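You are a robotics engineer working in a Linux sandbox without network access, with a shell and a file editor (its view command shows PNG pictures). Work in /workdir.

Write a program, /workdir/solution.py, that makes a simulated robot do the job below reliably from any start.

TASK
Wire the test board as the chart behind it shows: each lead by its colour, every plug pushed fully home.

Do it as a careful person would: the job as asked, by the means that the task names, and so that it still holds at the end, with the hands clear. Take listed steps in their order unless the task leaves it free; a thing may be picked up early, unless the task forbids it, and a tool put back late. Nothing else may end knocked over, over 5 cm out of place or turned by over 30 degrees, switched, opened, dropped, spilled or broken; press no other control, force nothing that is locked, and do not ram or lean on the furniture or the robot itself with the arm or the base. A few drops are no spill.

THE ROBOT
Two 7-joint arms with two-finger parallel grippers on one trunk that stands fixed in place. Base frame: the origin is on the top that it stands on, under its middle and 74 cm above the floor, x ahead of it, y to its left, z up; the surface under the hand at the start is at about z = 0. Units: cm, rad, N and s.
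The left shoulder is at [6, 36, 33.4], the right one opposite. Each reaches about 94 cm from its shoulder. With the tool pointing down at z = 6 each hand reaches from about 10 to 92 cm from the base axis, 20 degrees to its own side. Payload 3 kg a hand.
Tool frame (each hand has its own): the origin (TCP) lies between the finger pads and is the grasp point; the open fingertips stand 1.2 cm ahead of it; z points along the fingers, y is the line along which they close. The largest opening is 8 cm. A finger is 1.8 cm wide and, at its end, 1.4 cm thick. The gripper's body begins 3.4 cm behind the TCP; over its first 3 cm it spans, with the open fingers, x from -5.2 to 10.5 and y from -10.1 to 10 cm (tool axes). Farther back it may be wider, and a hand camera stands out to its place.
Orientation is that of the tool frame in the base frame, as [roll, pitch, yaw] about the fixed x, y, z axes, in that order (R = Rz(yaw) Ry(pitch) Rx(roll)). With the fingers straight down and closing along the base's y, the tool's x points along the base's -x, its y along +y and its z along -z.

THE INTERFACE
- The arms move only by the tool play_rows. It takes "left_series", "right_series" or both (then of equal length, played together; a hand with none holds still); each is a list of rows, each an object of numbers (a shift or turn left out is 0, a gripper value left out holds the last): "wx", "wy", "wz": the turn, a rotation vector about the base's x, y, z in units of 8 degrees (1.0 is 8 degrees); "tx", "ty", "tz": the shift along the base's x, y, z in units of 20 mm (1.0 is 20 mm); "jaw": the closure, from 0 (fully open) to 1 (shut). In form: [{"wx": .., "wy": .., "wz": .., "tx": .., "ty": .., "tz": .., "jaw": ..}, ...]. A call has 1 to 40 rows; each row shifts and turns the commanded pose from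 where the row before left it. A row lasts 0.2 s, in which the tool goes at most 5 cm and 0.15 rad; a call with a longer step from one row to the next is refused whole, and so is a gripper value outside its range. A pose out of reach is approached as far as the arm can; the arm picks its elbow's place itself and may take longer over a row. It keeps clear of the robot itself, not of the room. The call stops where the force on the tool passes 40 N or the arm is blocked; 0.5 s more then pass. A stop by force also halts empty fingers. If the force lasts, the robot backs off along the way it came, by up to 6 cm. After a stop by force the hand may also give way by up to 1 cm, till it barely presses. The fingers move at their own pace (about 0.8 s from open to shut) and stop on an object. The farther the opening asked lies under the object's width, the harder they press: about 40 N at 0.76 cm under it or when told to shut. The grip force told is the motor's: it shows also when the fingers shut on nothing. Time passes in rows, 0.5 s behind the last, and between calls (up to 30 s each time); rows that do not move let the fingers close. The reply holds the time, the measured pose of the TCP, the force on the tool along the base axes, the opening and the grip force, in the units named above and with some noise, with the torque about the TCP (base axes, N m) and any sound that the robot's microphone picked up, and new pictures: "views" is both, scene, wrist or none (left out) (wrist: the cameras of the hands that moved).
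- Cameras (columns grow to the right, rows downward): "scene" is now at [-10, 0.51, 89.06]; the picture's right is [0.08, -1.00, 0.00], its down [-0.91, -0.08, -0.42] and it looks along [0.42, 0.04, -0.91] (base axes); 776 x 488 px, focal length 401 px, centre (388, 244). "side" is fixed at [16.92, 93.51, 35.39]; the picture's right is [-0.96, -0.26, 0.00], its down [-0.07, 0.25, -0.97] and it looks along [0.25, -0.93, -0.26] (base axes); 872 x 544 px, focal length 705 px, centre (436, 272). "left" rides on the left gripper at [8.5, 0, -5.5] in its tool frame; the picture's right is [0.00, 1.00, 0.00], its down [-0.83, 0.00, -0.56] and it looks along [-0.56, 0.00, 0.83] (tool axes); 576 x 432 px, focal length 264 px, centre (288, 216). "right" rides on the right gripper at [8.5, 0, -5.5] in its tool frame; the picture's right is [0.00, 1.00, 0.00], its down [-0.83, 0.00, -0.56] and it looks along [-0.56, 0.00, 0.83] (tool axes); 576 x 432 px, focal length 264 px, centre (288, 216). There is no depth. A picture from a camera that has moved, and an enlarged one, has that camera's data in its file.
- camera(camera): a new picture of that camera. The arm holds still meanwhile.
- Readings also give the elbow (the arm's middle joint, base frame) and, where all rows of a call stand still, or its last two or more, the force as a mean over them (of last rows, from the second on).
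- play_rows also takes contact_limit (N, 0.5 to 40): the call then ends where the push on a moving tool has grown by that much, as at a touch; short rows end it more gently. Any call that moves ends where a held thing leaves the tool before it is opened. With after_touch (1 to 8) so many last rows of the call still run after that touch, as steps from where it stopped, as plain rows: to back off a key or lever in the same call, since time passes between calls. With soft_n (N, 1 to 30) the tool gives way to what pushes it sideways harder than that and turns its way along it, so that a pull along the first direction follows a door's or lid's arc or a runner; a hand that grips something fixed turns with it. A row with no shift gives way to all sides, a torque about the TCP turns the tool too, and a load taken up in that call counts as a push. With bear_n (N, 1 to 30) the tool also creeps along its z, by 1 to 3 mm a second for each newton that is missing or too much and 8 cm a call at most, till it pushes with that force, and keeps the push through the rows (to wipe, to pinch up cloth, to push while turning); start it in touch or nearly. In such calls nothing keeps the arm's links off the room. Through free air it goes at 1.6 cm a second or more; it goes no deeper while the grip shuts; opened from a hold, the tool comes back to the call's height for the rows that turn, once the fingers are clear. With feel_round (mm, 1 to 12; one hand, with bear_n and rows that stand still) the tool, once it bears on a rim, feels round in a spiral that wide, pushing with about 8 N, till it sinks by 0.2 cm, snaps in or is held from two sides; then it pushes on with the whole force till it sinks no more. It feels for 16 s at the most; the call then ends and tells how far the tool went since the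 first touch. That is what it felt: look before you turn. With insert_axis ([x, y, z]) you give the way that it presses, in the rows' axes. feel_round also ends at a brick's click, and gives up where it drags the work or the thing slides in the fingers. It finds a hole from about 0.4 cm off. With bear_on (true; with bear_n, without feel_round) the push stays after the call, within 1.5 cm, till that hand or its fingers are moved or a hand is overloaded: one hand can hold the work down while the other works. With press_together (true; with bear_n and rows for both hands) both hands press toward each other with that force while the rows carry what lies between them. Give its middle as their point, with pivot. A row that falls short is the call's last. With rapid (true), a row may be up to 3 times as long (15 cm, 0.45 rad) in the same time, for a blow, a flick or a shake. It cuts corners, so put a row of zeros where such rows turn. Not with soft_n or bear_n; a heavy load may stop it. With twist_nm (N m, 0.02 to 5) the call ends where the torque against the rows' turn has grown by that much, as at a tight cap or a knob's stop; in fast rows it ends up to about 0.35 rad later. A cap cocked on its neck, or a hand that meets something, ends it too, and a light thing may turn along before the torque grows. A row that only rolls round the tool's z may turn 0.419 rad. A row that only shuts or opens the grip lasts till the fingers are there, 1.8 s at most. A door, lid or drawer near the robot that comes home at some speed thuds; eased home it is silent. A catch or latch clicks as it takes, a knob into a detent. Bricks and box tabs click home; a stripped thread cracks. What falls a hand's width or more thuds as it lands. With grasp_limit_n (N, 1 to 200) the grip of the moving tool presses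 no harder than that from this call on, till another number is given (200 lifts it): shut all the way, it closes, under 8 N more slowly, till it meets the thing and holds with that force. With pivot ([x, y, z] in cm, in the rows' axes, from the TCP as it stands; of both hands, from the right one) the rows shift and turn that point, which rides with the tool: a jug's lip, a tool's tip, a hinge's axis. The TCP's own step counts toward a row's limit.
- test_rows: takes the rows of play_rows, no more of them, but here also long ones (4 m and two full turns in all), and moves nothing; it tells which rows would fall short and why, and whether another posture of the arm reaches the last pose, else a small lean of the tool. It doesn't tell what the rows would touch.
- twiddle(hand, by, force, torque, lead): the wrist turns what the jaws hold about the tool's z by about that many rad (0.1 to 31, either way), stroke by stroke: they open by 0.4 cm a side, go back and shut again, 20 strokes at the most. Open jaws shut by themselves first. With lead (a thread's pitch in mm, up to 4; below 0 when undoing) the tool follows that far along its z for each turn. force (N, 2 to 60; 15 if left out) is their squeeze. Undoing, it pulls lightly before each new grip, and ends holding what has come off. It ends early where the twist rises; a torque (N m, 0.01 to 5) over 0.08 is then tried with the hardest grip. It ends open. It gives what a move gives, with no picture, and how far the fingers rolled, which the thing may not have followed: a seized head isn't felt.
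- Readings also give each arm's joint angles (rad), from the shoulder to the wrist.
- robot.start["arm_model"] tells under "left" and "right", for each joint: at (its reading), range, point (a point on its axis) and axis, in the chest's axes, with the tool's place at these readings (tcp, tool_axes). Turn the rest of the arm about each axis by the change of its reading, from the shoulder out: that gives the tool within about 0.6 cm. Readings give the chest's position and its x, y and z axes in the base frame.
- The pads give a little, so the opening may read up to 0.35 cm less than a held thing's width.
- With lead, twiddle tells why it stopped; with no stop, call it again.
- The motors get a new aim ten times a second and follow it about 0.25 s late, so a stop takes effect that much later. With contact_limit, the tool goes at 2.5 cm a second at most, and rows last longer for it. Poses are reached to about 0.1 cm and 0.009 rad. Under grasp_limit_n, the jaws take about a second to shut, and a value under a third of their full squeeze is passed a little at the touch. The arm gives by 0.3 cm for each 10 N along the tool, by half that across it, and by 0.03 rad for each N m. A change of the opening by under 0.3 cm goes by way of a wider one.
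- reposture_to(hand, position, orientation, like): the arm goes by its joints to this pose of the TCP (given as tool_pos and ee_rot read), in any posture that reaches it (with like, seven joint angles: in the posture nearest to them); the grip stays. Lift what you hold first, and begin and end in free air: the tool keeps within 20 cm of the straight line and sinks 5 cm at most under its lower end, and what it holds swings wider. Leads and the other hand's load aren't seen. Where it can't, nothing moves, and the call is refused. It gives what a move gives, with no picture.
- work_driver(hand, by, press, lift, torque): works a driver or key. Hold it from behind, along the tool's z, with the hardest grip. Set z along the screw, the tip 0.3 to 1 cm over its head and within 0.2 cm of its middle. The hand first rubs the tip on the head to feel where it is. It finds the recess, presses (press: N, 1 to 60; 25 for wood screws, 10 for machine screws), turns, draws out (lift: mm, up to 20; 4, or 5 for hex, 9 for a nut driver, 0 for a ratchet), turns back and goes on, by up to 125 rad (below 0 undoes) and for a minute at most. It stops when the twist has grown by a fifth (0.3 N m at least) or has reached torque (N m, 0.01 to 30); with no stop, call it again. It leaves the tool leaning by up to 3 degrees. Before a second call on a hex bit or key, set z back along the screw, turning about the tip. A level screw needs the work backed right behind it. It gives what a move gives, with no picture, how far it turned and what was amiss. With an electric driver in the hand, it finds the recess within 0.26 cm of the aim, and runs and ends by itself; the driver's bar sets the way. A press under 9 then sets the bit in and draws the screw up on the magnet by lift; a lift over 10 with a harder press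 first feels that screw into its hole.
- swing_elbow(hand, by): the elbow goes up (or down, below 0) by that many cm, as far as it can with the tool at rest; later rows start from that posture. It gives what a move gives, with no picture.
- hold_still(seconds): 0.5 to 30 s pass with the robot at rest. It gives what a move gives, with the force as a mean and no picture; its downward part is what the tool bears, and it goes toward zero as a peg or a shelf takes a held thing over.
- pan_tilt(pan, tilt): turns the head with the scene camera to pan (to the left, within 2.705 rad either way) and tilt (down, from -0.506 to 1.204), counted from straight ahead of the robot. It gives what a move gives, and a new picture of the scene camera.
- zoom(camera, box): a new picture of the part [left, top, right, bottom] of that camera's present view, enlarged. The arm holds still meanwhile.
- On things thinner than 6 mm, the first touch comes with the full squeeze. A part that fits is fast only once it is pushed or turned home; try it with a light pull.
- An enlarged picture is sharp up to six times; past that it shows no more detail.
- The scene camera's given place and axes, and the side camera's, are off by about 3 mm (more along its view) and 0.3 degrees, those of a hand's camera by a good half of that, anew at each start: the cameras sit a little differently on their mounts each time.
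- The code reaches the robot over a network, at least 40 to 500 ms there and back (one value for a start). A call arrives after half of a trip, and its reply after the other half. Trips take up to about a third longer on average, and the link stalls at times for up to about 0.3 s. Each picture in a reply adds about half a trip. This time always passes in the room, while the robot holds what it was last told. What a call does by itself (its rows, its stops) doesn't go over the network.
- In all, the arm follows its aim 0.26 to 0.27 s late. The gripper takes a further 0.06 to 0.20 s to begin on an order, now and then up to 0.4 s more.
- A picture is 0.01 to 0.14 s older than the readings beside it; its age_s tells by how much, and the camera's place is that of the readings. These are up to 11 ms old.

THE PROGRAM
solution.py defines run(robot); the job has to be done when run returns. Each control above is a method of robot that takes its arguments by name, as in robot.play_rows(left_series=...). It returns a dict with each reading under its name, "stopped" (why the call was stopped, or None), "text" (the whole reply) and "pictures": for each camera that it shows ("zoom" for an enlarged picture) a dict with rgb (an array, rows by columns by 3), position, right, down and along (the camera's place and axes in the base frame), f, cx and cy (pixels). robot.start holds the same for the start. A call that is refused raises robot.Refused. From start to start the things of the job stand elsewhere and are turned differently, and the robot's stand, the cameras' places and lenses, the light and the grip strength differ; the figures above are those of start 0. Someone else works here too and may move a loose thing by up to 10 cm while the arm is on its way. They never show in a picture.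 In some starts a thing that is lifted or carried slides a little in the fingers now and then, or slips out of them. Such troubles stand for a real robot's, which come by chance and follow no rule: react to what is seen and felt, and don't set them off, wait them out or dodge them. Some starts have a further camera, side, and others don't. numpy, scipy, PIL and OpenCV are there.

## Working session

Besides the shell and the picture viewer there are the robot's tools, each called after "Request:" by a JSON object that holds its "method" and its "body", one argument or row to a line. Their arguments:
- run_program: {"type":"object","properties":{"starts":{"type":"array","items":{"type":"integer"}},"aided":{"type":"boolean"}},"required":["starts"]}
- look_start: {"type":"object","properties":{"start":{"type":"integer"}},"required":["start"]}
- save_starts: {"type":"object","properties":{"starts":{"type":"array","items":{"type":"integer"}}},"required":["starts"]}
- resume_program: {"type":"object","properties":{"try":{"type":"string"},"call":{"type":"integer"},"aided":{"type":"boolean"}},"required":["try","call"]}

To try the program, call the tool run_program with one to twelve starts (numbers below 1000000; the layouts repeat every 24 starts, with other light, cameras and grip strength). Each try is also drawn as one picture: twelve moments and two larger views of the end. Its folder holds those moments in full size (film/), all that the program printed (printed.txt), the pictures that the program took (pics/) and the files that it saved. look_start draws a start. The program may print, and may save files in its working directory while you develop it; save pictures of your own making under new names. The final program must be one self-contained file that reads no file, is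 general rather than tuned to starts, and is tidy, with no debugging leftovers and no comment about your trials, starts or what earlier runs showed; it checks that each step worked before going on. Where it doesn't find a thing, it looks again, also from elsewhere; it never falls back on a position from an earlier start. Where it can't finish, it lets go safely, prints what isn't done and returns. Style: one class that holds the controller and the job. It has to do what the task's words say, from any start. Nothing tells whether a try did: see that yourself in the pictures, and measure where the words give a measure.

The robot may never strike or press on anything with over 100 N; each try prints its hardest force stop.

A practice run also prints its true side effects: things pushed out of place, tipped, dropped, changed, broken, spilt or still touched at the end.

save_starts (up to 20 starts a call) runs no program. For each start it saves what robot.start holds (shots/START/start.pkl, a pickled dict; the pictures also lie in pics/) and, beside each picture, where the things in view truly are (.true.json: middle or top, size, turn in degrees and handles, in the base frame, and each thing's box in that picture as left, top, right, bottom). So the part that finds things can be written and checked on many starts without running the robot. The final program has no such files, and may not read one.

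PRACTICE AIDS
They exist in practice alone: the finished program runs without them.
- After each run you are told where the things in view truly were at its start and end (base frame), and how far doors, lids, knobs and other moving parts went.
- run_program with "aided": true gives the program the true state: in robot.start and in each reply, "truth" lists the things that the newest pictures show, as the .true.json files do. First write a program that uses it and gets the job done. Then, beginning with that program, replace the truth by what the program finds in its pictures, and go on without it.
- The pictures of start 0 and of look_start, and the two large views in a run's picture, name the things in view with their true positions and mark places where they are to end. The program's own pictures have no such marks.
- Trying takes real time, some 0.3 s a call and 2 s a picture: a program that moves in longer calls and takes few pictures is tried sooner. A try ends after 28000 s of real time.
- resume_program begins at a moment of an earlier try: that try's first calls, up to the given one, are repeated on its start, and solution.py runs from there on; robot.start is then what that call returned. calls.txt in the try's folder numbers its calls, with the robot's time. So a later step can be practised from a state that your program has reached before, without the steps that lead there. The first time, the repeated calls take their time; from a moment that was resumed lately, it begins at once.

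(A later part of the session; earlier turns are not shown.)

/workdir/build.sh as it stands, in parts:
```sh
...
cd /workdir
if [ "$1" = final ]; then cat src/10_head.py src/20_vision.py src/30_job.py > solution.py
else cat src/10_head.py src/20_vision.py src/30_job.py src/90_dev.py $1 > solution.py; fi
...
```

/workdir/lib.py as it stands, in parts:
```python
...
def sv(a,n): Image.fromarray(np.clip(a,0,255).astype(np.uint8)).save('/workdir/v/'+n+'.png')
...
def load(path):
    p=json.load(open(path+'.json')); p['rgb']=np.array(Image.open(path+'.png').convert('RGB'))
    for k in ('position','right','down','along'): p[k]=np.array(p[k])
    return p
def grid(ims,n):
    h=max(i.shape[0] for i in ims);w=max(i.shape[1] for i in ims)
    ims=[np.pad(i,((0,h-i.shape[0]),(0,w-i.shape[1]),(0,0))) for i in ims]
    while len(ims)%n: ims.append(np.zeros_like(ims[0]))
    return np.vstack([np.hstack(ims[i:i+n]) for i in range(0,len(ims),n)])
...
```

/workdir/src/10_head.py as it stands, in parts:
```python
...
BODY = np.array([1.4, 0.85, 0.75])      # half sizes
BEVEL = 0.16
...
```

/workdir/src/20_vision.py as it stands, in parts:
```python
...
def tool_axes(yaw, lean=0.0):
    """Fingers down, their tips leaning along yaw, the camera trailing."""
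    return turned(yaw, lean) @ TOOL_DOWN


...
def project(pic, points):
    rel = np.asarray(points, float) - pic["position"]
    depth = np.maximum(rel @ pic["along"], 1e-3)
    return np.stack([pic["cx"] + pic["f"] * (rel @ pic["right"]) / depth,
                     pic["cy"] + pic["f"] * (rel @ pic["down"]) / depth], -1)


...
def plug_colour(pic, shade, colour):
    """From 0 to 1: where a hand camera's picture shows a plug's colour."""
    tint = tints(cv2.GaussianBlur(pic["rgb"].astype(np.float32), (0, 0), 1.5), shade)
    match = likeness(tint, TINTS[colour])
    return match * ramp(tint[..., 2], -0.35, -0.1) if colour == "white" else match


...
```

```bash
cd /workdir; wc -l solution.py; cut -c1-230 runs/011_start6/log.txt
```

```text
980 solution.py
[12] measure [45.08  1.79  3.79]
[15] plugs y(33,-9,-25|1.3|0.4) y(37,1,-21|1.3|0.7) b(39,19,-6|1.3|1.3) w(35,9,13|1.3|1.5) w(36,-3,-3|1.3|2.4) r(34,-30,-39|1.3|2.5) g(30,11,-29|1.3|2.7) g(26,3,-31|1.3|2.9) r(41,-22,-37|1.3|3.3) b(40,29,-5|1.3|3.5)
[15] > wire ({colour=yellow score=1.35 centre=[32.92 -8.58  0.75] yaw=-0.44} {colour=yellow across=-11.30 shape=None wired_by=None} {skew=0.00 lean=0.31 back=0.35 slack=1.50 clear=0.13 position=[32.6  -8.44  1.59] opening=3.20 cos
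[16] hand_for right
[20] measure [44.91 -9.6   4.11]
[22]    fit [-0.06 -0.22  0.01] 0.92 err [ 0.   -0.07 -0.05] tilt 90 rise -0.0
[22] refine {colour=yellow centre=[32.86 -8.8   0.75] yaw=-0.43}
[25] set_opening 1.62
[27]    fit [ 0.08 -0.08  0.07  0.01] 0.81 err [ 0.11 -0.08  0.04] tilt 90 rise 0.9
[29]     play_rows right [43.17, -9.46, 4.83] [-0.1, -0.6, 0.5] 1.62 stopped in row 3 (right hand): it sank and bears again, or is held from two sides; the commanded pose is now t snap [0.87, -0.01, 0.04]
[30] set_opening 2.03
[33]     reposture_to right [41.96, -42.98, 32.93] [-0.4, 0.1, 0.1] 2.03   
[35] plugs y(37,1,-23|1.3|-0.4) b(39,19,-6|1.3|1.3) w(35,10,13|1.3|1.5) r(34,-30,-39|1.3|2.5) w(36,-3,-2|1.3|2.7) g(30,11,-29|1.3|2.7) r(41,-22,-37|1.3|3.3) b(40,29,-5|1.3|3.5) g(26,2,-31|1.3|3.8)
[35] > wire ({colour=yellow score=1.35 centre=[37.16  0.93  0.75] yaw=-0.39} {colour=yellow across=6.42 shape=None wired_by=None} {skew=0.15 lean=0.31 back=0.35 slack=0.80 clear=0.13 position=[36.82  1.01  1.59] opening=2.79 cost=
[36] hand_for left
[40] measure [45.06  8.4   3.81]
[42]    fit [-0.15 -0.01  0.  ] 0.86 err [-0.05  0.16 -0.05] tilt 90 rise -0.0
[42] refine {colour=yellow centre=[37.01  0.91  0.75] yaw=-0.39}
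[45] set_opening 1.62
[47]    fit [ 0.41  0.09 -0.27  0.03] 0.84 err [ 0.26  0.11 -0.23] tilt 90 rise 1.7
[49]     play_rows left [43.0, 8.3, 4.87] [-1.3, -0.3, 0.7] 1.62 stopped in row 3 (left hand): it sank and bears again, or is held from two sides; the commanded pose is now th snap [0.61, 0.0, 0.03]
[50] set_opening 1.99
[53]     reposture_to left [41.97, 43.02, 32.95] [0.4, -0.3, -0.7] 1.99   
[55] plugs b(39,19,-6|1.3|0.9) w(36,-3,-2|1.3|1.7) r(34,-30,-39|1.3|1.8) g(30,11,-29|1.3|2.4) r(41,-22,-37|1.3|2.5) b(40,29,-5|1.3|3.1) w(35,9,14|1.3|5.2) g(32,5,-13|1.3|6.4)
[55] > wire ({colour=blue score=1.35 centre=[39.14 19.16  0.75] yaw=-0.10} {colour=blue across=3.14 shape=None wired_by=None} {skew=0.00 lean=0.31 back=0.35 slack=1.50 clear=0.13 position=[38.79 19.2   1.59] opening=3.20 cost=0.00
[56] hand_for left
[60] measure [45.12  5.09  3.76]
[62]    fit [-0.19  0.09 -0.02] 0.88 err [-0.11  0.14 -0.05] tilt 90 rise -0.0
[62] refine {colour=blue centre=[38.94 19.25  0.75] yaw=-0.12}
[65] set_opening 1.62
[67]    fit [ 0.28  0.11 -0.28  0.06] 0.78 err [ 0.18  0.05 -0.24] tilt 90 rise 3.4
[69]     play_rows left [43.01, 4.95, 4.86] [-1.3, -0.2, -1.0] 1.62 stopped in row 3 (left hand): it sank and bears again, or is held from two sides; the commanded pose is now th snap [0.61, -0.03, -0.07]
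[70] set_opening 2.04
[73]     reposture_to left [42.0, 42.97, 33.03] [0.1, -0.1, 0.5] 2.04   
[75] plugs b(40,28,43|1.3|-1.9) w(36,-3,-2|1.3|1.7) r(34,-30,-39|1.3|1.7) r(41,-22,-37|1.3|2.5) g(30,11,-28|1.2|2.7) g(32,5,-13|1.3|7.0) w(34,9,13|1.3|7.3)
[75] > wire ({colour=blue score=1.35 centre=[40.   28.16  0.75] yaw=0.75} {colour=blue across=17.62 shape=None wired_by=None} {skew=-0.30 lean=0.31 back=0.35 slack=1.50 clear=0.13 position=[39.68 28.01  1.59] opening=3.84 cost=1.0
[76] hand_for left
[80] measure [45.09 19.6   3.79]
[82]    fit [-0.21  0.09 -0.03] 0.73 err [-0.11  0.05 -0.05] tilt 90 rise 0.0
[82] refine {colour=blue centre=[39.78 28.25  0.75] yaw=0.72}
[85] set_opening 1.61
[87]    fit [ 0.29  0.1  -0.25  0.01] 0.85 err [ 0.22  0.05 -0.22] tilt 89 rise 1.2
[89]     play_rows left [43.09, 19.53, 4.79] [-1.3, -0.1, -0.2] 1.61 stopped in row 3 (left hand): it sank and bears again, or is held from two sides; the commanded pose is now th snap [0.84, -0.01, 0.01]
[90] set_opening 2.03
[93]     reposture_to left [42.02, 42.99, 33.02] [0.4, 0.4, 0.8] 2.03   
[95] plugs g(30,11,-30|1.3|1.6) w(36,-3,-2|1.3|1.7) r(34,-30,-39|1.3|1.8) r(41,-22,-37|1.3|2.5) w(34,9,14|1.3|5.5) g(32,5,-14|1.3|6.7)
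[95] > wire ({colour=green score=1.26 centre=[30.12 11.45  0.75] yaw=-0.52} {colour=green across=26.06 shape=None wired_by=None} {skew=0.00 lean=0.31 back=0.35 slack=1.50 clear=0.55 position=[29.82 11.62  2.01] opening=3.20 cost=0
[96] hand_for left
[100] measure [45.09 28.09  3.79]
[102]    fit [-0.1   0.01 -0.03] 0.91 err [-0.05  0.08 -0.05] tilt 90 rise -0.0
[102] refine {colour=green centre=[30.02 11.45  0.75] yaw=-0.55}
[105] set_opening 1.61
[107]    fit [ 0.57  0.07 -0.28  0.02] 0.64 err [ 0.43  0.05 -0.34] tilt 90 rise 0.9
[109]     play_rows left [43.06, 27.98, 5.18] [-1.9, 0.7, 0.2] 1.6 stopped in row 3 (left hand): it sank and bears again, or is held from two sides; the commanded pose is now th snap [0.84, -0.01, 0.02]
[110] set_opening 2.00
[114] plugs g(32,4,-55|1.3|-1.9) w(36,-3,-2|1.3|1.7) r(34,-30,-39|1.3|1.8) r(41,-22,-37|1.3|2.5) w(35,10,12|1.3|5.4)
[114] > wire ({colour=green score=1.35 centre=[31.91  4.21  0.75] yaw=-0.96} {colour=green across=9.74 shape=None wired_by=None} {skew=0.00 lean=0.31 back=0.35 slack=1.50 clear=0.55 position=[31.71  4.5   2.01] opening=3.20 cost=0
[115] hand_for left
[119] measure [45.1  11.68  3.77]
[121]    fit [-0.07 -0.02  0.04] 0.91 err [ 0.02  0.08 -0.05] tilt 87 rise -0.0
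[121] refine {colour=green centre=[31.83  4.2   0.75] yaw=-0.92}
[124] set_opening 1.60
[126]    fit [-0.38  0.1  -0.23 -0.19] 0.65 err [-0.47  0.07 -0.28] tilt 87 rise -11.2
[128]     play_rows left [43.08, 11.57, 5.29] [-1.1, 0.6, 2.0] 1.6 stopped in row 3 (left hand): it sank and bears again, or is held from two sides; the commanded pose is now th snap [1.36, -0.08, -0.14]
[129] set_opening 2.09
[132]     reposture_to left [41.99, 42.95, 32.96] [-0.2, -0.3, 0.0] 2.09   
[134] plugs w(36,-3,-2|1.3|1.7) r(34,-30,-39|1.3|1.8) r(41,-22,-37|1.3|2.5) w(35,10,12|1.3|6.8)
[134] > wire ({colour=white score=1.32 centre=[35.89 -3.34  0.75] yaw=-0.04} {colour=white across=-19.82 shape=None wired_by=None} {skew=0.00 lean=0.31 back=0.35 slack=1.50 clear=0.13 position=[35.54 -3.33  1.59] opening=3.20 cost
[135] hand_for right
[139] measure [ 44.89 -18.07   4.12]
[141]    fit [-0.22 -0.13  0.01] 0.80 err [ 0.12 -0.08 -0.05] tilt 90 rise -0.0
[141] refine {colour=white centre=[35.67 -3.47  0.75] yaw=-0.02}
[144] set_opening 1.64
[146]    fit [ 0.7  -0.11  0.14 -0.23] 0.62 err [ 0.82 -0.05  0.12] tilt 90 rise -13.5
[148]     play_rows right [42.92, -17.98, 4.37] [-0.4, 1.0, 0.6] 1.64 stopped in row 3 (right hand): it sank and bears again, or is held from two sides; the commanded pose is now t  [0.76, 0.0, -0.1]
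[149] set_opening 2.03
[152]     reposture_to right [42.0, -43.02, 32.98] [-1.0, -0.3, 0.0] 2.03   
[154] plugs w(36,10,46|1.3|-1.3) r(34,-30,-39|1.3|1.2) r(41,-22,-37|1.3|5.3X)
[154] > wire ({colour=white score=1.35 centre=[35.63  9.71  0.75] yaw=0.80} {colour=white across=-0.14 shape=square wired_by=None} {skew=0.00 lean=0.31 back=0.85 slack=1.50 clear=0.13 position=[35.04  9.1   1.59] opening=3.20 cost
[155] hand_for left
[155] measure [45.08  1.79  3.79]
[157]    fit [-0.33  0.12  0.05] 0.87 err [-0.09  0.15 -0.05] tilt 90 rise 0.0
[157] refine {colour=white centre=[35.31  9.83  0.75] yaw=0.85}
[160] set_opening 1.61
[162]    fit [ 0.59  0.07 -0.29 -0.01] 0.71 err [ 0.54  0.03 -0.36] tilt 89 rise -0.8
[164]     play_rows left [42.7, 1.68, 5.04] [-1.8, 0.8, -0.1] 1.61 stopped in row 3 (left hand): it sank and bears again, or is held from two sides; the commanded pose is now th snap [0.87, -0.03, 0.02]
[165] set_opening 1.99
[168]     reposture_to left [42.0, 42.99, 32.99] [-0.1, 0.1, 0.3] 1.99   
[170] plugs r(34,-30,-39|1.3|1.2) r(41,-22,-37|1.3|5.3X)
[170] > wire ({colour=red score=1.35 centre=[ 34.24 -30.44   0.75] yaw=-0.67} {colour=red across=-28.30 shape=None wired_by=None} {skew=0.00 lean=0.31 back=0.35 slack=1.50 clear=0.13 position=[ 33.97 -30.23   1.59] opening=3.20 co
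[171] hand_for right
[175] measure [ 44.92 -26.59   4.09]
[176] ! wire the right hand fell short of its aim
[177] end 367.8 ['l', 'l', 'l', 'l', 'l', 'l', None, 'r', 'r', None]
```

View /workdir/runs/011_start6/film.png

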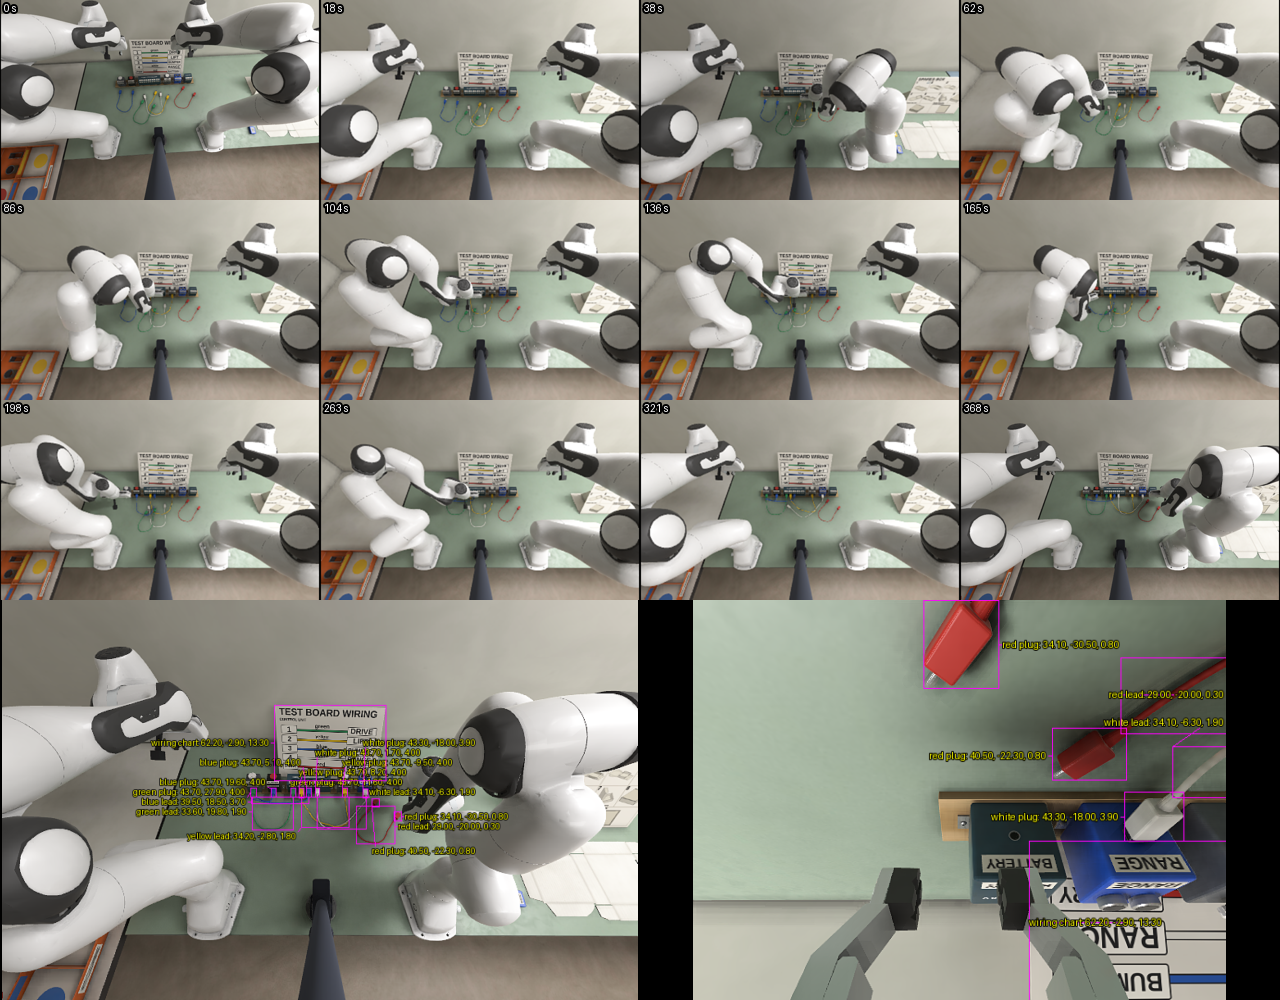

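```bash
cd /workdir && cat > showfit.py <<'E'
from lib import *
exec(open('src/10_head.py').read()+open('src/20_vision.py').read())
def boxdraw(im,p,c,a,col):
    h=BODY-BEVEL*0.3
    C=np.array([(x,y,z) for x in(-1,1) for y in(-1,1) for z in(-1,1)])
    uv=project(p,c+(C*h)@a.T)
    for i in range(8):
        for j in range(i):
            if np.abs(C[i]-C[j]).sum()==2: cv2.line(im,tuple((uv[i]*8).astype(int)),tuple((uv[j]*8).astype(int)),col,1,cv2.LINE_AA,3)
def getfits(run,kind=None):
    F=pickle.load(open(run+'/fits.pkl','rb'))
    for f in F:
        f['pic']=load(f"{run}/pics/{f['call']:03d}_zoom"); f['run']=run
    return [f for f in F if not kind or f['kind']==kind]
if __name__=='__main__':
    ims=[]
    for f in getfits(sys.argv[1],sys.argv[2]):
        if len(sys.argv)>3 and str(f['call']) not in sys.argv[3:]: continue
        p=f['pic'];im=p['rgb'].copy()
        boxdraw(im,p,f['centre'],f['axes'],(255,0,255))
        cv2.putText(im,f"{f['call']} {f['score']:.2f}",(5,20),0,.7,(255,255,0),2)
        m=np.dstack([plug_colour(p,f['shade'],f['colour'])*255]*3).astype(np.uint8)
        ims+=[im,m]
    g=grid(ims,4)
    sv(cv2.resize(g,None,fx=.8,fy=.8,interpolation=cv2.INTER_AREA),'a')
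E
ls runs/011_start6/pics | head -40 | tr '\n' ' '; head -30 runs/011_start6/calls.txt | tr '\n' ';'
```

```text
000_left.json 000_left.png 000_right.json 000_right.png 000_scene.json 000_scene.png 000_side.json 000_side.png 003_scene.json 003_scene.png 004_zoom.json 004_zoom.png 005_zoom.json 005_zoom.png 006_zoom.json 006_zoom.png 007_zoom.json 007_zoom.png 008_zoom.json 008_zoom.png 010_zoom.json 010_zoom.png 013_zoom.json 013_zoom.png 015_zoom.json 015_zoom.png 016_zoom.json 016_zoom.png 020_zoom.json 020_zoom.png 022_zoom.json 022_zoom.png 025_zoom.json 025_zoom.png 032_zoom.json 032_zoom.png 042_zoom.json 042_zoom.png 043_zoom.json 043_zoom.png 1 2.2 s play_rows;2 4.8 s play_rows;3 6.0 s pan_tilt;4 6.1 s zoom;5 6.4 s zoom;6 6.6 s zoom;7 6.8 s zoom;8 7.0 s zoom;9 10.5 s play_rows;10 10.6 s zoom;11 12.1 s play_rows;12 12.1 s zoom;13 16.0 s play_rows;14 16.1 s zoom;15 16.2 s zoom;16 17.8 s test_rows;17 21.2 s play_rows;18 21.3 s zoom;19 22.5 s play_rows;20 22.6 s zoom;21 25.8 s play_rows;22 25.9 s zoom;23 27.4 s play_rows;24 30.4 s play_rows;25 31.4 s play_rows;26 38.0 s play_rows;27 38.1 s zoom;28 40.1 s play_rows;29 44.2 s play_rows;30 45.2 s play_rows;
```

```bash
cd /workdir && python - <<'E'
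s=open('showfit.py').read()
s=s.replace('''    for f in F:
        f['pic']=load(f"{run}/pics/{f['call']:03d}_zoom"); f['run']=run
''','''    Z=zooms(run)
    F=[f for f in F if not kind or f['kind']==kind]
    for f in F:
        f['pic']=load(Z[f['call']]); f['run']=run
''').replace("def getfits","""def zooms(run):
    calls=[int(l.split()[0]) for l in open(run+'/calls.txt') if l.split()[-1]=='zoom']
    fs=sorted((f[:-4] for f in glob.glob(run+'/pics/*_zoom.png')),key=lambda f:int(f.split('/')[-1].split('_')[0]))
    assert len(calls)==len(fs),(len(calls),len(fs))
    return dict(zip(calls,fs))
def getfits""")
open('showfit.py','w').write(s)
E
python showfit.py runs/011_start6 find_in_hand
```

```text
(no output)
```

View /workdir/v/a.png

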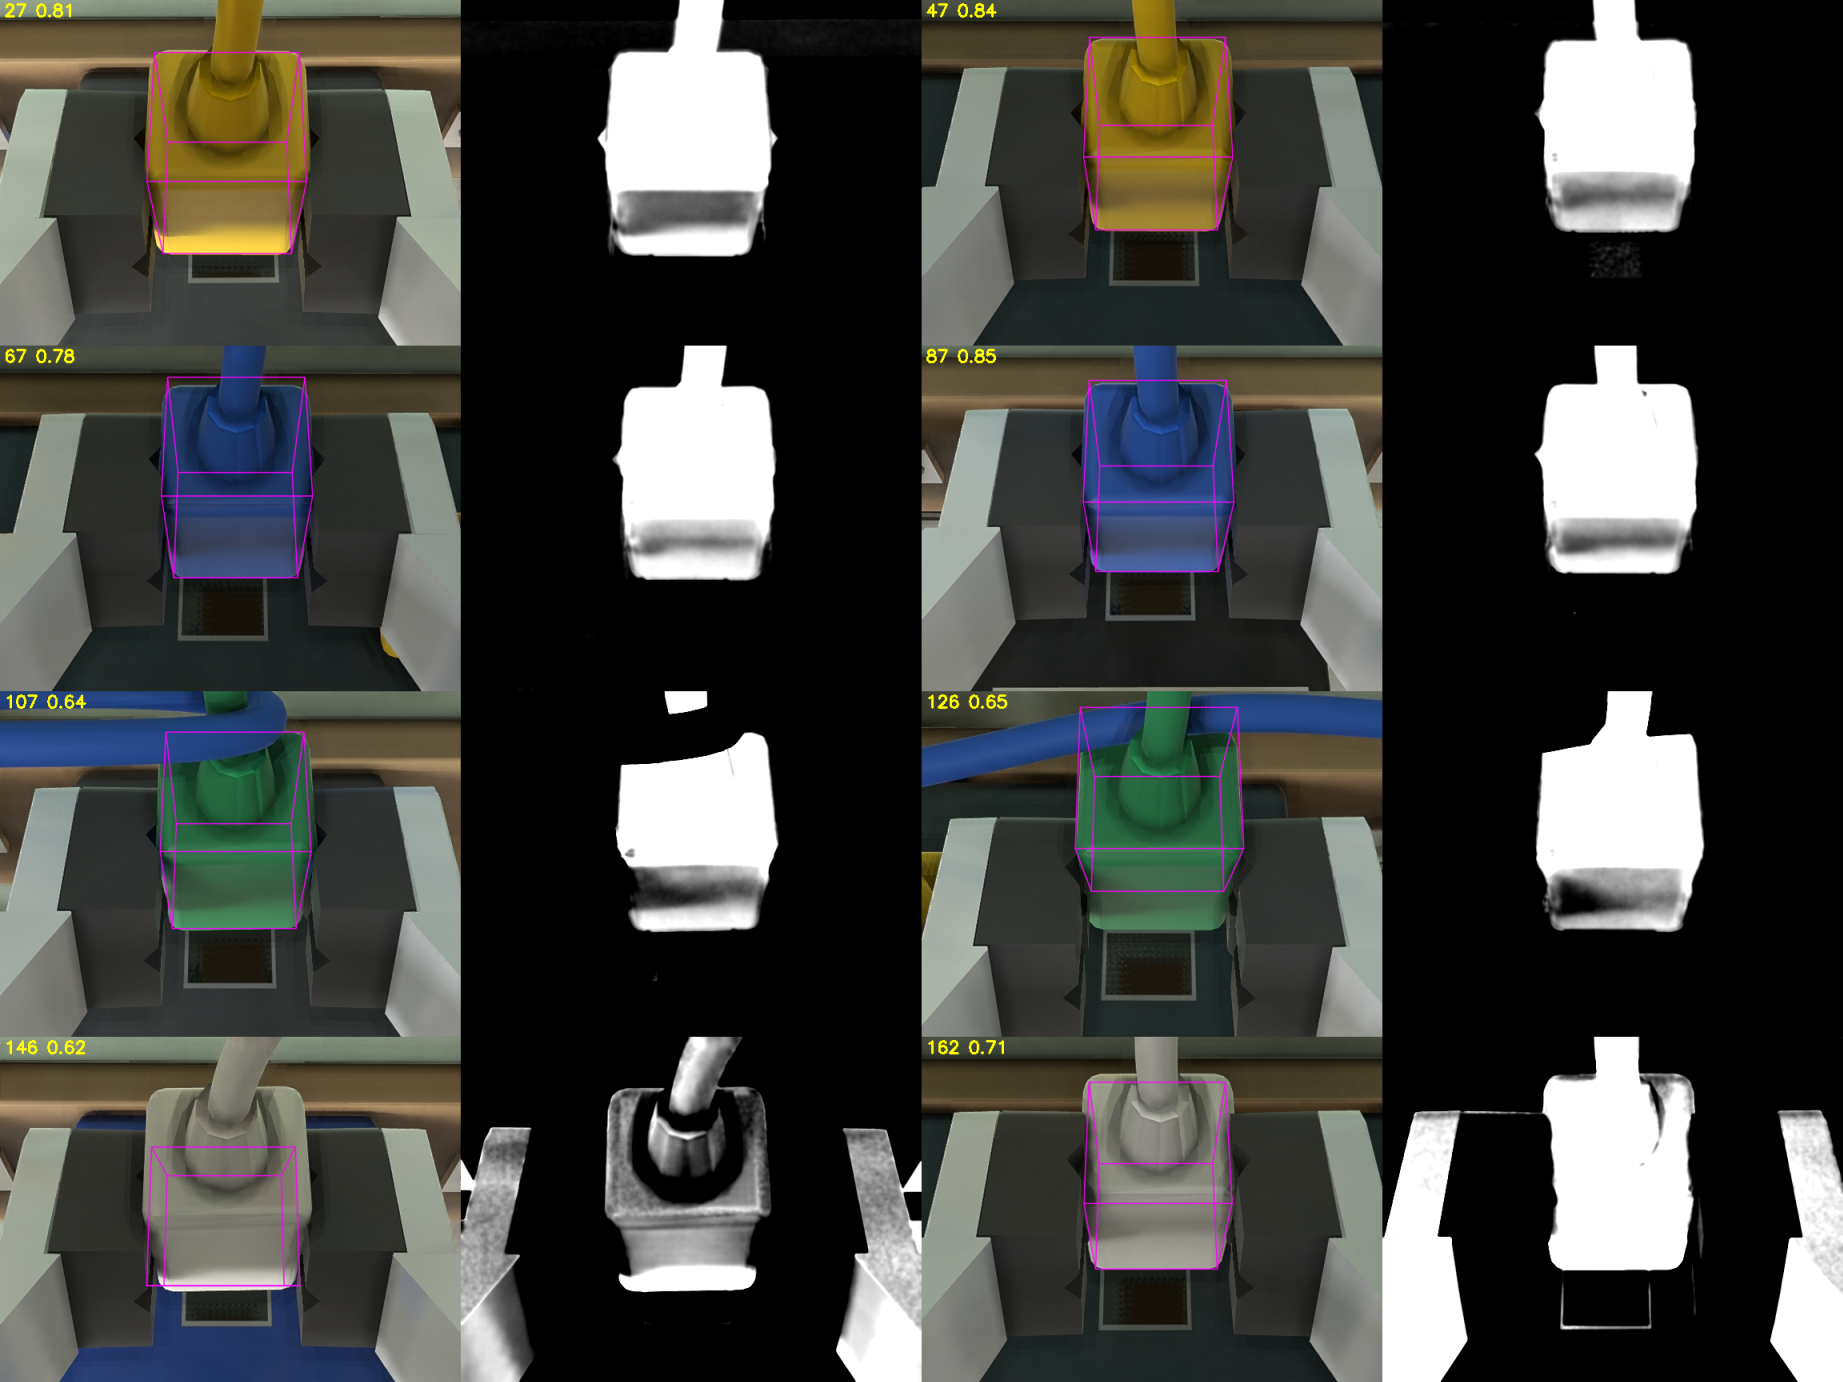

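```bash
cd /workdir && cat > showmaps.py <<'E'
from showfit import *
run=sys.argv[1]
Z=zooms(run);ims=[]
for f in sorted(glob.glob(run+'/map_*.png')):
    c=int(f[-7:-4])
    if len(sys.argv)>2 and str(c) not in sys.argv[2:]: continue
    ks=[k for k in Z if k<=c][-2:]
    a,b=load(Z[ks[0]]),load(Z[ks[1]])
    s=11 if len(sys.argv)<3 else 15
    w=42 if len(sys.argv)<3 else 55
    im=np.hstack([top(a,14,52,0,w,s,.7),top(b,14,52,-w,0,s,.7)])
    cv2.putText(im,str(c),(5,25),0,.9,(255,0,255),2);ims.append(im)
sv(grid(ims,2 if len(sys.argv)<3 else 1),'a')
E
python showmaps.py runs/011_start6
```

```text
(no output)
```

View /workdir/v/a.png

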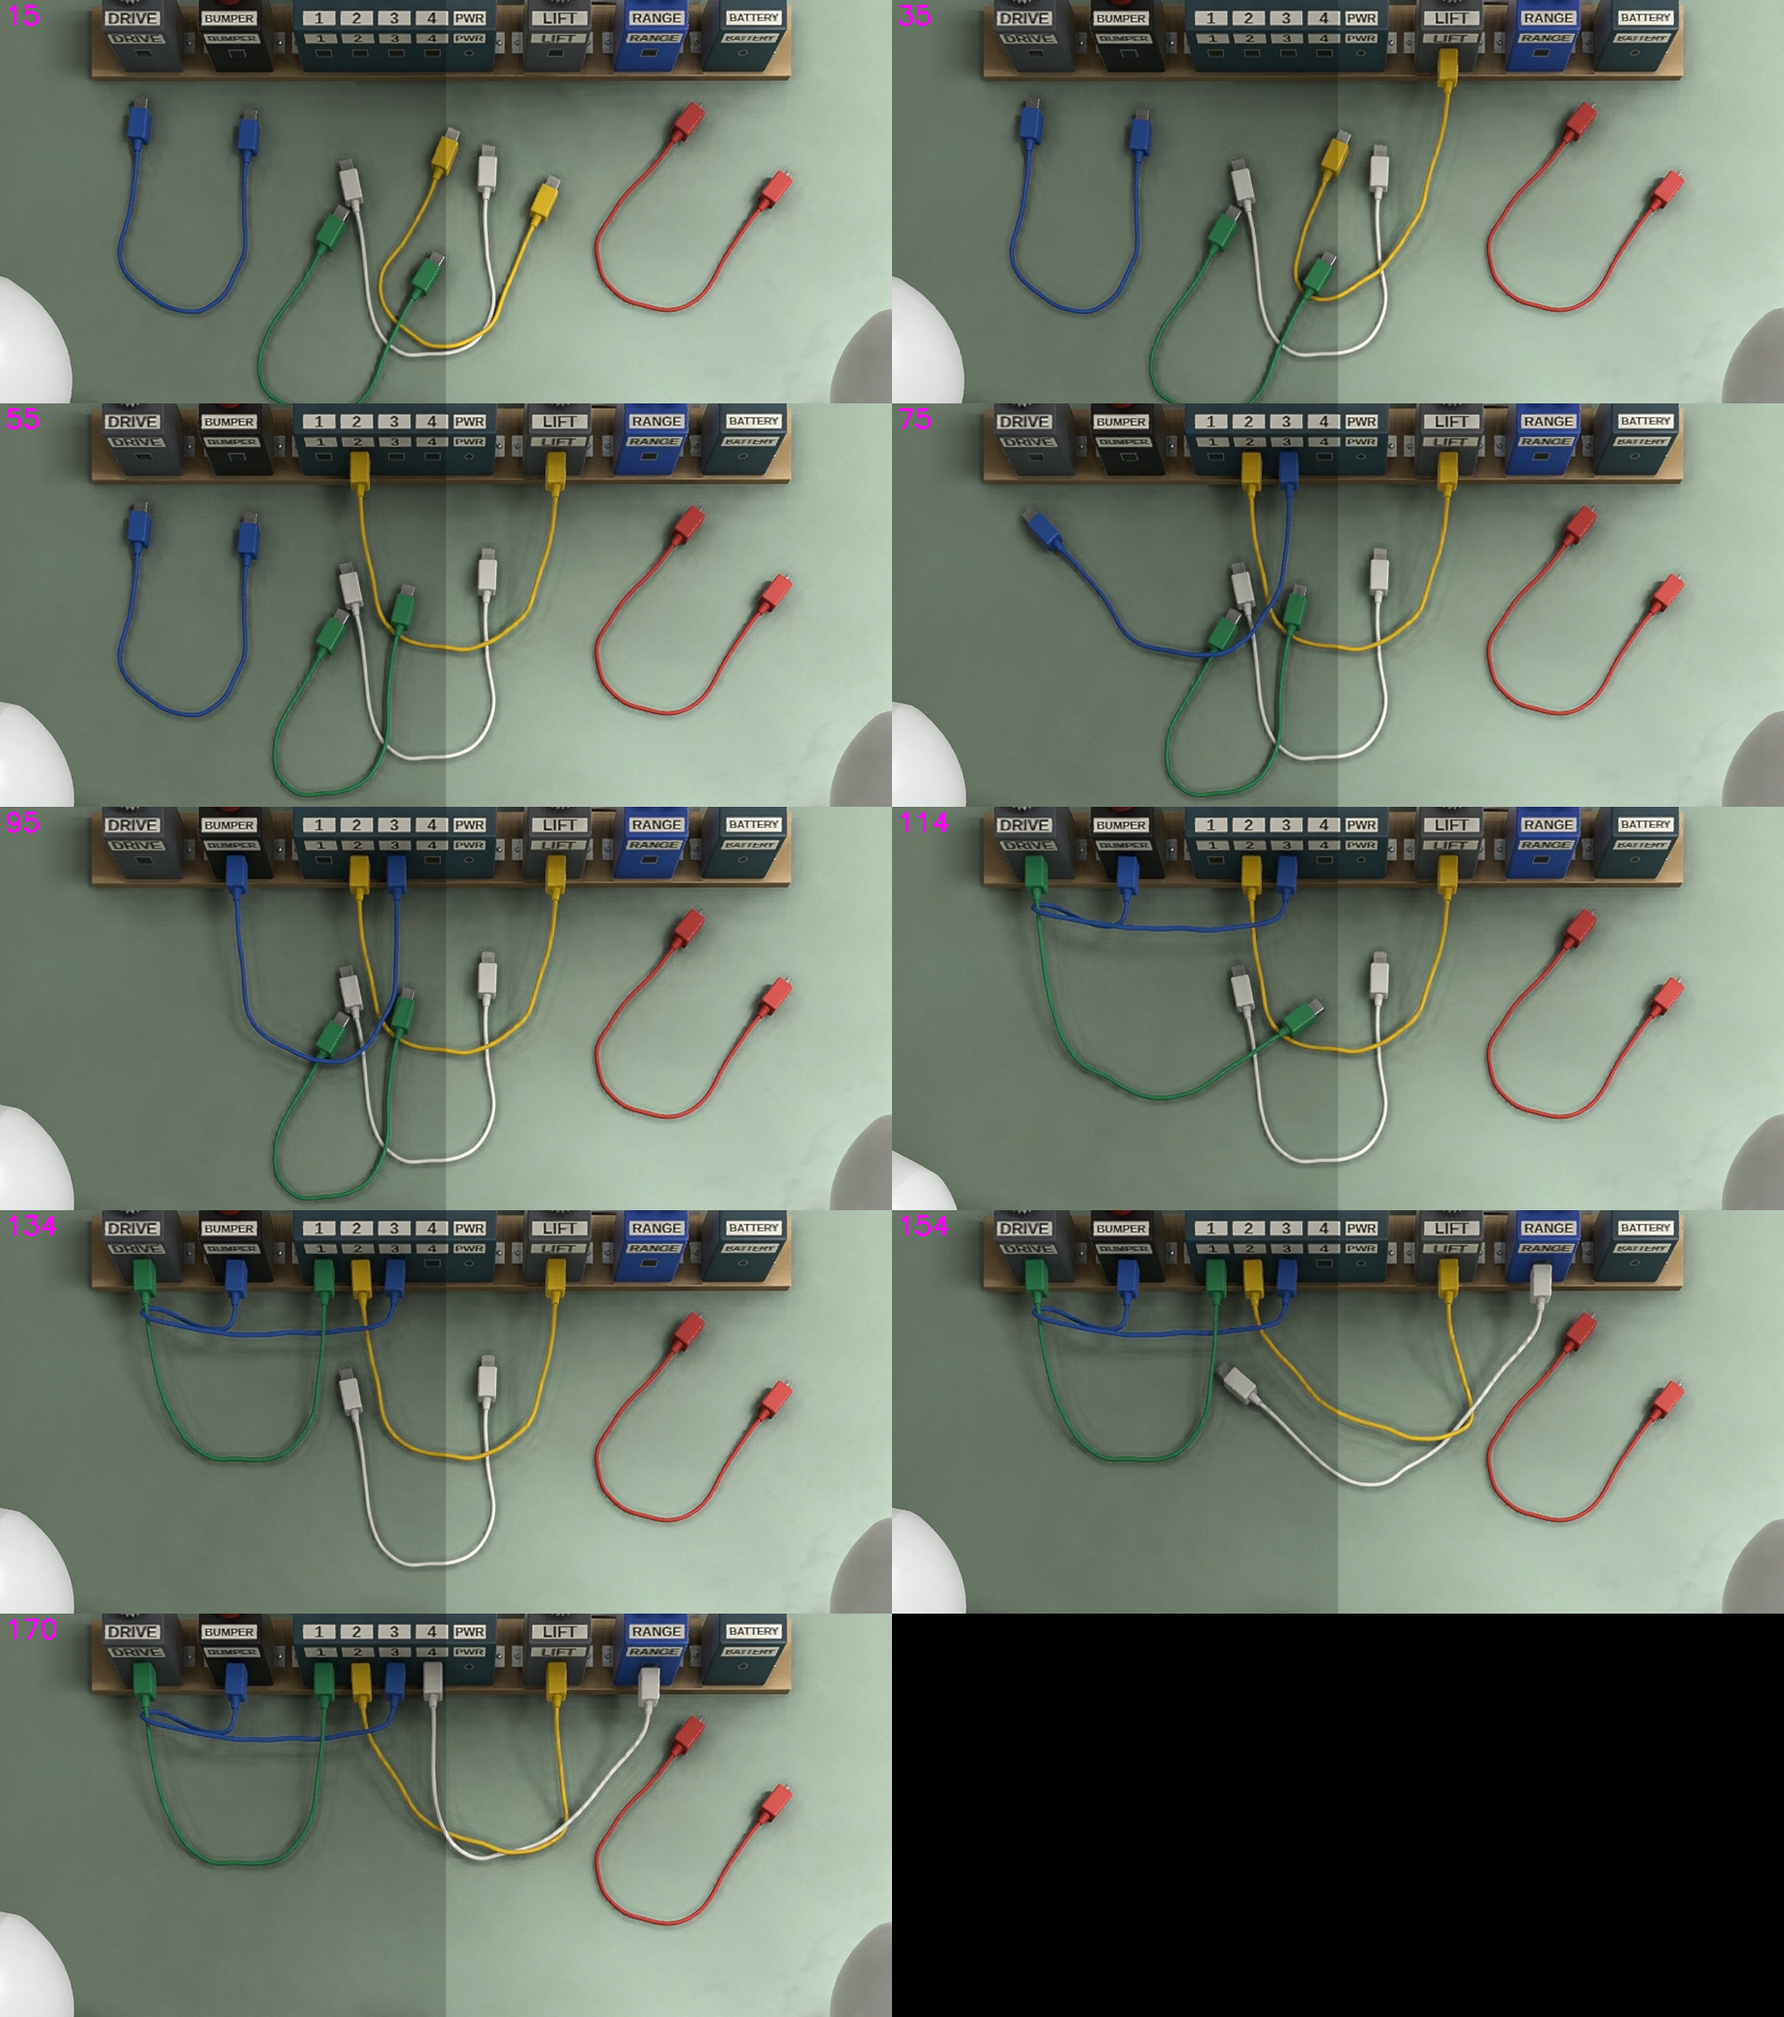

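```bash
cd /workdir && cat > kin.py <<'E'
from lib import *
exec(open('src/10_head.py').read()+open('src/20_vision.py').read())
np.set_printoptions(precision=2,suppress=True,linewidth=200)
S=pickle.load(open('shots/0/start.pkl','rb'))
CH=np.array(S['chest position'])
def fk(hand,q):
    m=S['arm_model'][hand];R=np.eye(3);t=np.zeros(3);A=[];P=[]
    for a,p,d in zip(np.array(m['axis']),np.array(m['point']),q-np.array(m['at'])):
        A.append(R@a);P.append(R@p+t)
        r=Rotation.from_rotvec(a*d).as_matrix()
        t=t+R@(p-r@p);R=R@r
    tcp=R@m['tcp']+t
    A=np.array(A);P=np.array(P)
    return tcp+CH,R@np.array(m['tool_axes']).T,np.vstack([np.cross(A,tcp-P).T/20,A.T]),P+CH
def ik(hand,pos,ax,q):
    q=np.array(q,float)
    for i in range(60):
        p,R,J,P=fk(hand,q)
        e=np.r_[(pos-p)/20,Rotation.from_matrix(ax@R.T).as_rotvec()]
        if np.abs(e).max()<1e-3: return q
        d=J.T@np.linalg.solve(J@J.T+1e-3*np.eye(6),e)
        q+=d/max(1,np.abs(d).max()/.4)
def margin(hand,q):
    r=np.array(S['arm_model'][hand]['range'])
    return np.minimum(q-r[:,0],r[:,1]-q)
if __name__=='__main__':
    print(S['arm_model']['right']['range'][6])
    rng=np.random.default_rng(0)
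    r=np.array(S['arm_model']['right']['range'])
    for pos,yaw in (((39.4,-30.6,9),0),((34,-30,9.6),-.67),((34,-30,1.6),-.67),((30,-38,9.6),0),((36,-48,9.6),-.7),((39,-10,9),0)):
        print(pos,yaw)
        sols=[]
        for i in range(150):
            q=ik('right',np.array(pos),tool_axes(yaw,.31),rng.uniform(r[:,0],r[:,1]))
            if q is None: continue
            q=(q-r.mean(1)+np.pi)%(2*np.pi)-np.pi+r.mean(1)
            m=margin('right',q).min()
            if m>0: sols.append((m,q,fk('right',q)[3][3]))
        sols.sort(key=lambda s:-s[0]);keep=[]
        for s in sols:
            if all(np.abs(s[1]-k[1]).max()>1.2 for k in keep): keep.append(s)
        for m,q,e in keep[:7]: print('   ',round(m,2),q,e.round(0))
E
python kin.py
```

```text
[-3.64774, 2.07694]
(39.4, -30.6, 9) 0
    0.36 [ 1.04  0.18 -0.59  2.68  2.31 -0.05 -1.85] [ 16. -28.  63.]
    0.25 [ 1.99 -0.17 -2.11  2.78 -1.96  0.11  1.8 ] [ 16. -42.  64.]
    0.24 [-1.24  0.2   1.11  2.79 -1.94  0.13  1.76] [ 16. -43.  64.]
    0.18 [-1.16 -0.67  1.79  2.85  1.87  0.46 -1.08] [  5. -14.  57.]
    0.15 [-2.64 -0.16  2.71  2.6  -2.71 -0.09 -3.48] [ 18. -33.  63.]
    0.11 [ 2.38 -0.3  -1.94  2.93  1.11 -0.44 -0.76] [ 20. -39.  63.]
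    0.11 [ 2.23  1.53 -1.3   2.93  2.04  1.24 -0.75] [-7. -6. 33.]
(34, -30, 9.6) -0.67
    0.31 [-1.46 -0.41  1.67  2.73 -2.38 -0.24 -2.95] [ 13. -22.  62.]
    0.31 [ 1.35  0.22 -0.69  2.73  2.37 -0.24 -1.04] [ 14. -24.  63.]
    0.3 [-1.79 -0.21  2.46  2.73  2.36 -0.24 -1.03] [ 14. -25.  63.]
    0.29 [ 1.7   0.43 -1.51  2.75 -2.29 -0.25 -3.04] [ 12. -21.  62.]
    0.11 [-0.18  0.2   0.89  2.88  1.7  -0.47 -0.37] [ 18. -32.  63.]
    0.01 [-0.59 -1.52  1.88  3.02  1.81  1.18  0.2 ] [-16. -12.  32.]
    0.01 [ 2.55  1.54 -1.25  3.02  1.82  1.2   0.21] [-16. -12.  32.]
(34, -30, 1.6) -0.67
    0.37 [ 1.37  0.58 -0.64  2.66  2.48  0.04 -1.  ] [ 15. -15.  56.]
    0.36 [ 0.84  0.39 -0.6   2.67 -2.43  0.06 -2.88] [ 22. -25.  60.]
    0.35 [-1.79 -0.58  2.51  2.66  2.51  0.04 -1.04] [ 16. -15.  56.]
    0.34 [-2.27 -0.41  2.53  2.67 -2.48  0.04 -2.82] [ 22. -25.  60.]
    0.12 [ 2.49  1.58 -0.94  2.92  2.13  1.14  0.22] [-15. -12.  28.]
    0.07 [ 1.46 -1.48 -2.05  2.97 -2.31  1.53  2.  ] [ 10. -68.  33.]
    0.06 [-0.58  0.34  0.62  2.82 -2.05  0.43 -3.58] [ 23. -41.  61.]
(30, -38, 9.6) 0
    0.11 [-0.29 -0.1   0.43  2.93  2.65  0.   -2.52] [ 11. -34.  66.]
    0.09 [ 2.75  0.11 -2.57  2.94  2.58  0.01 -2.4 ] [ 11. -33.  66.]
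    0.05 [ 0.69 -0.21 -1.2   2.99 -2.4   0.06  1.86] [  8. -44.  65.]
    0.01 [-2.44  0.28  1.84  3.03 -2.25  0.11  1.62] [  6. -46.  64.]
(36, -48, 9.6) -0.7
    0.36 [-2.48 -0.18  2.39  2.68  2.5  -0.1  -1.88] [ 19. -33.  63.]
    0.18 [ 1.38  0.39 -1.29  2.86  1.87  0.15 -1.01] [ 16. -24.  62.]
    0.17 [-2.18  0.2   1.51  2.87 -1.84  0.21  1.82] [  9. -46.  64.]
    0.15 [ 0.92 -0.31 -1.61  2.89 -1.83  0.31  1.75] [  7. -49.  63.]
    0.06 [-1.36 -1.53  1.85  2.97  1.99  1.21 -0.53] [ 7. -3. 32.]
    0.06 [-1.18  0.17  1.15  2.98  1.14 -0.37 -0.51] [ 16. -41.  64.]
    0.05 [-2.4   1.43  1.39  2.98 -2.03  1.32  1.35] [-12. -63.  36.]
(39, -10, 9) 0
    0.41 [ 2.32  0.94 -1.26  2.62  1.57  0.58 -0.25] [ -7. -11.  50.]
    0.41 [-0.77 -1.09  1.85  2.63  1.64  0.71 -0.24] [ -9. -10.  46.]
    0.36 [ 1.02  0.18 -0.46  2.67 -1.13  0.1   1.69] [ 16. -27.  63.]
    0.29 [-0.94  1.28  1.43  2.65 -1.87  1.3   1.79] [ 31. -56.  41.]
    0.29 [-1.58 -0.25  2.23  2.75 -0.61 -0.01  1.3 ] [ 13. -23.  63.]
    0.25 [ 1.72  0.29 -0.9   2.78  0.16 -0.03  0.7 ] [ 10. -21.  62.]
    0.24 [ 1.54  0.53 -0.94  2.3  -2.44 -0.34 -3.06] [ 13. -16.  58.]
```

```bash
cd /workdir && cat > t3.py <<'E'
from kin import *
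def best(hand,pos,ax,lim):
    r=np.array(S['arm_model'][hand]['range']);b=-1
    rng=np.random.default_rng(0)
    for i in range(14):
        q0=np.array(S['arm_model'][hand]['at'])+rng.normal(0,[.8,.4,.8,.2,.7,.3,.8])
        q=ik(hand,np.array(pos,float),ax,q0)
        if q is None or abs(q[4])>lim: continue
        b=max(b,margin(hand,q).min())
    return b
for y in (-36,-24,-10,10,25,36):
  for z in (1.6,9.6):
    print('y',y,'z',z,' | '.join(' '.join('%5.2f'%best('right',(x,y,z),tool_axes(0,l),1.2) for x in (26,30,34,38,42)) for l in (0,.13,.3)))
E
time python t3.py
```

```text
y -36 z 1.6 -0.07  0.02  0.10  0.24  0.36 | -0.16 -0.07  0.02  0.19  0.31 | -0.52 -0.33 -0.17 -0.04  0.06
y -36 z 9.6 -0.23 -0.10 -0.00  0.08  0.19 | -0.28 -0.17 -0.02  0.04  0.12 | -0.41 -0.29 -0.19 -0.08  0.16
y -24 z 1.6  0.02  0.07  0.14  0.30  0.40 | -0.06  0.01  0.14  0.23  0.32 | -0.20 -0.11 -0.02  0.07  0.15
y -24 z 9.6 -0.11 -0.02  0.05  0.13  0.26 | -0.16 -0.05  0.03  0.09  0.22 | -0.25 -0.11  0.01  0.13  0.23
y -10 z 1.6  0.25  0.30  0.39  0.47  0.55 |  0.19  0.26  0.36  0.46  0.55 |  0.19  0.21  0.27  0.33  0.38
y -10 z 9.6  0.13  0.18  0.27  0.37  0.47 |  0.09  0.14  0.24  0.35  0.44 |  0.07  0.17  0.26  0.34  0.43
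y 10 z 1.6  0.73  0.78  0.85  0.94  1.01 |  0.68  0.73  0.80  0.88  0.97 |  0.67  0.71  0.74  0.76  0.80
y 10 z 9.6  0.71  0.72  0.79  0.87  0.97 |  0.66  0.71  0.75  0.81  0.90 |  0.62  0.65  0.68  0.75  0.83
y 25 z 1.6  0.90  0.93  0.89  0.85  0.79 |  0.91  0.90  0.88  0.86  0.81 |  0.83  0.84  0.81  0.79  0.78
y 25 z 9.6  1.07  1.05  1.04  1.00  0.95 |  0.96  1.02  1.00  1.00  0.96 |  0.78  0.84  0.93  0.94  0.88
y 36 z 1.6  0.66  0.61  0.55  0.45 -1.00 |  0.68  0.64  0.58  0.51  0.37 |  0.60  0.59  0.60  0.54  0.46
y 36 z 9.6  0.81  0.77  0.71  0.62  0.45 |  0.77  0.79  0.74  0.67  0.57 |  0.76  0.73  0.73  0.71  0.64
real	0m17.329s
user	0m17.409s
sys	0m0.101s
```

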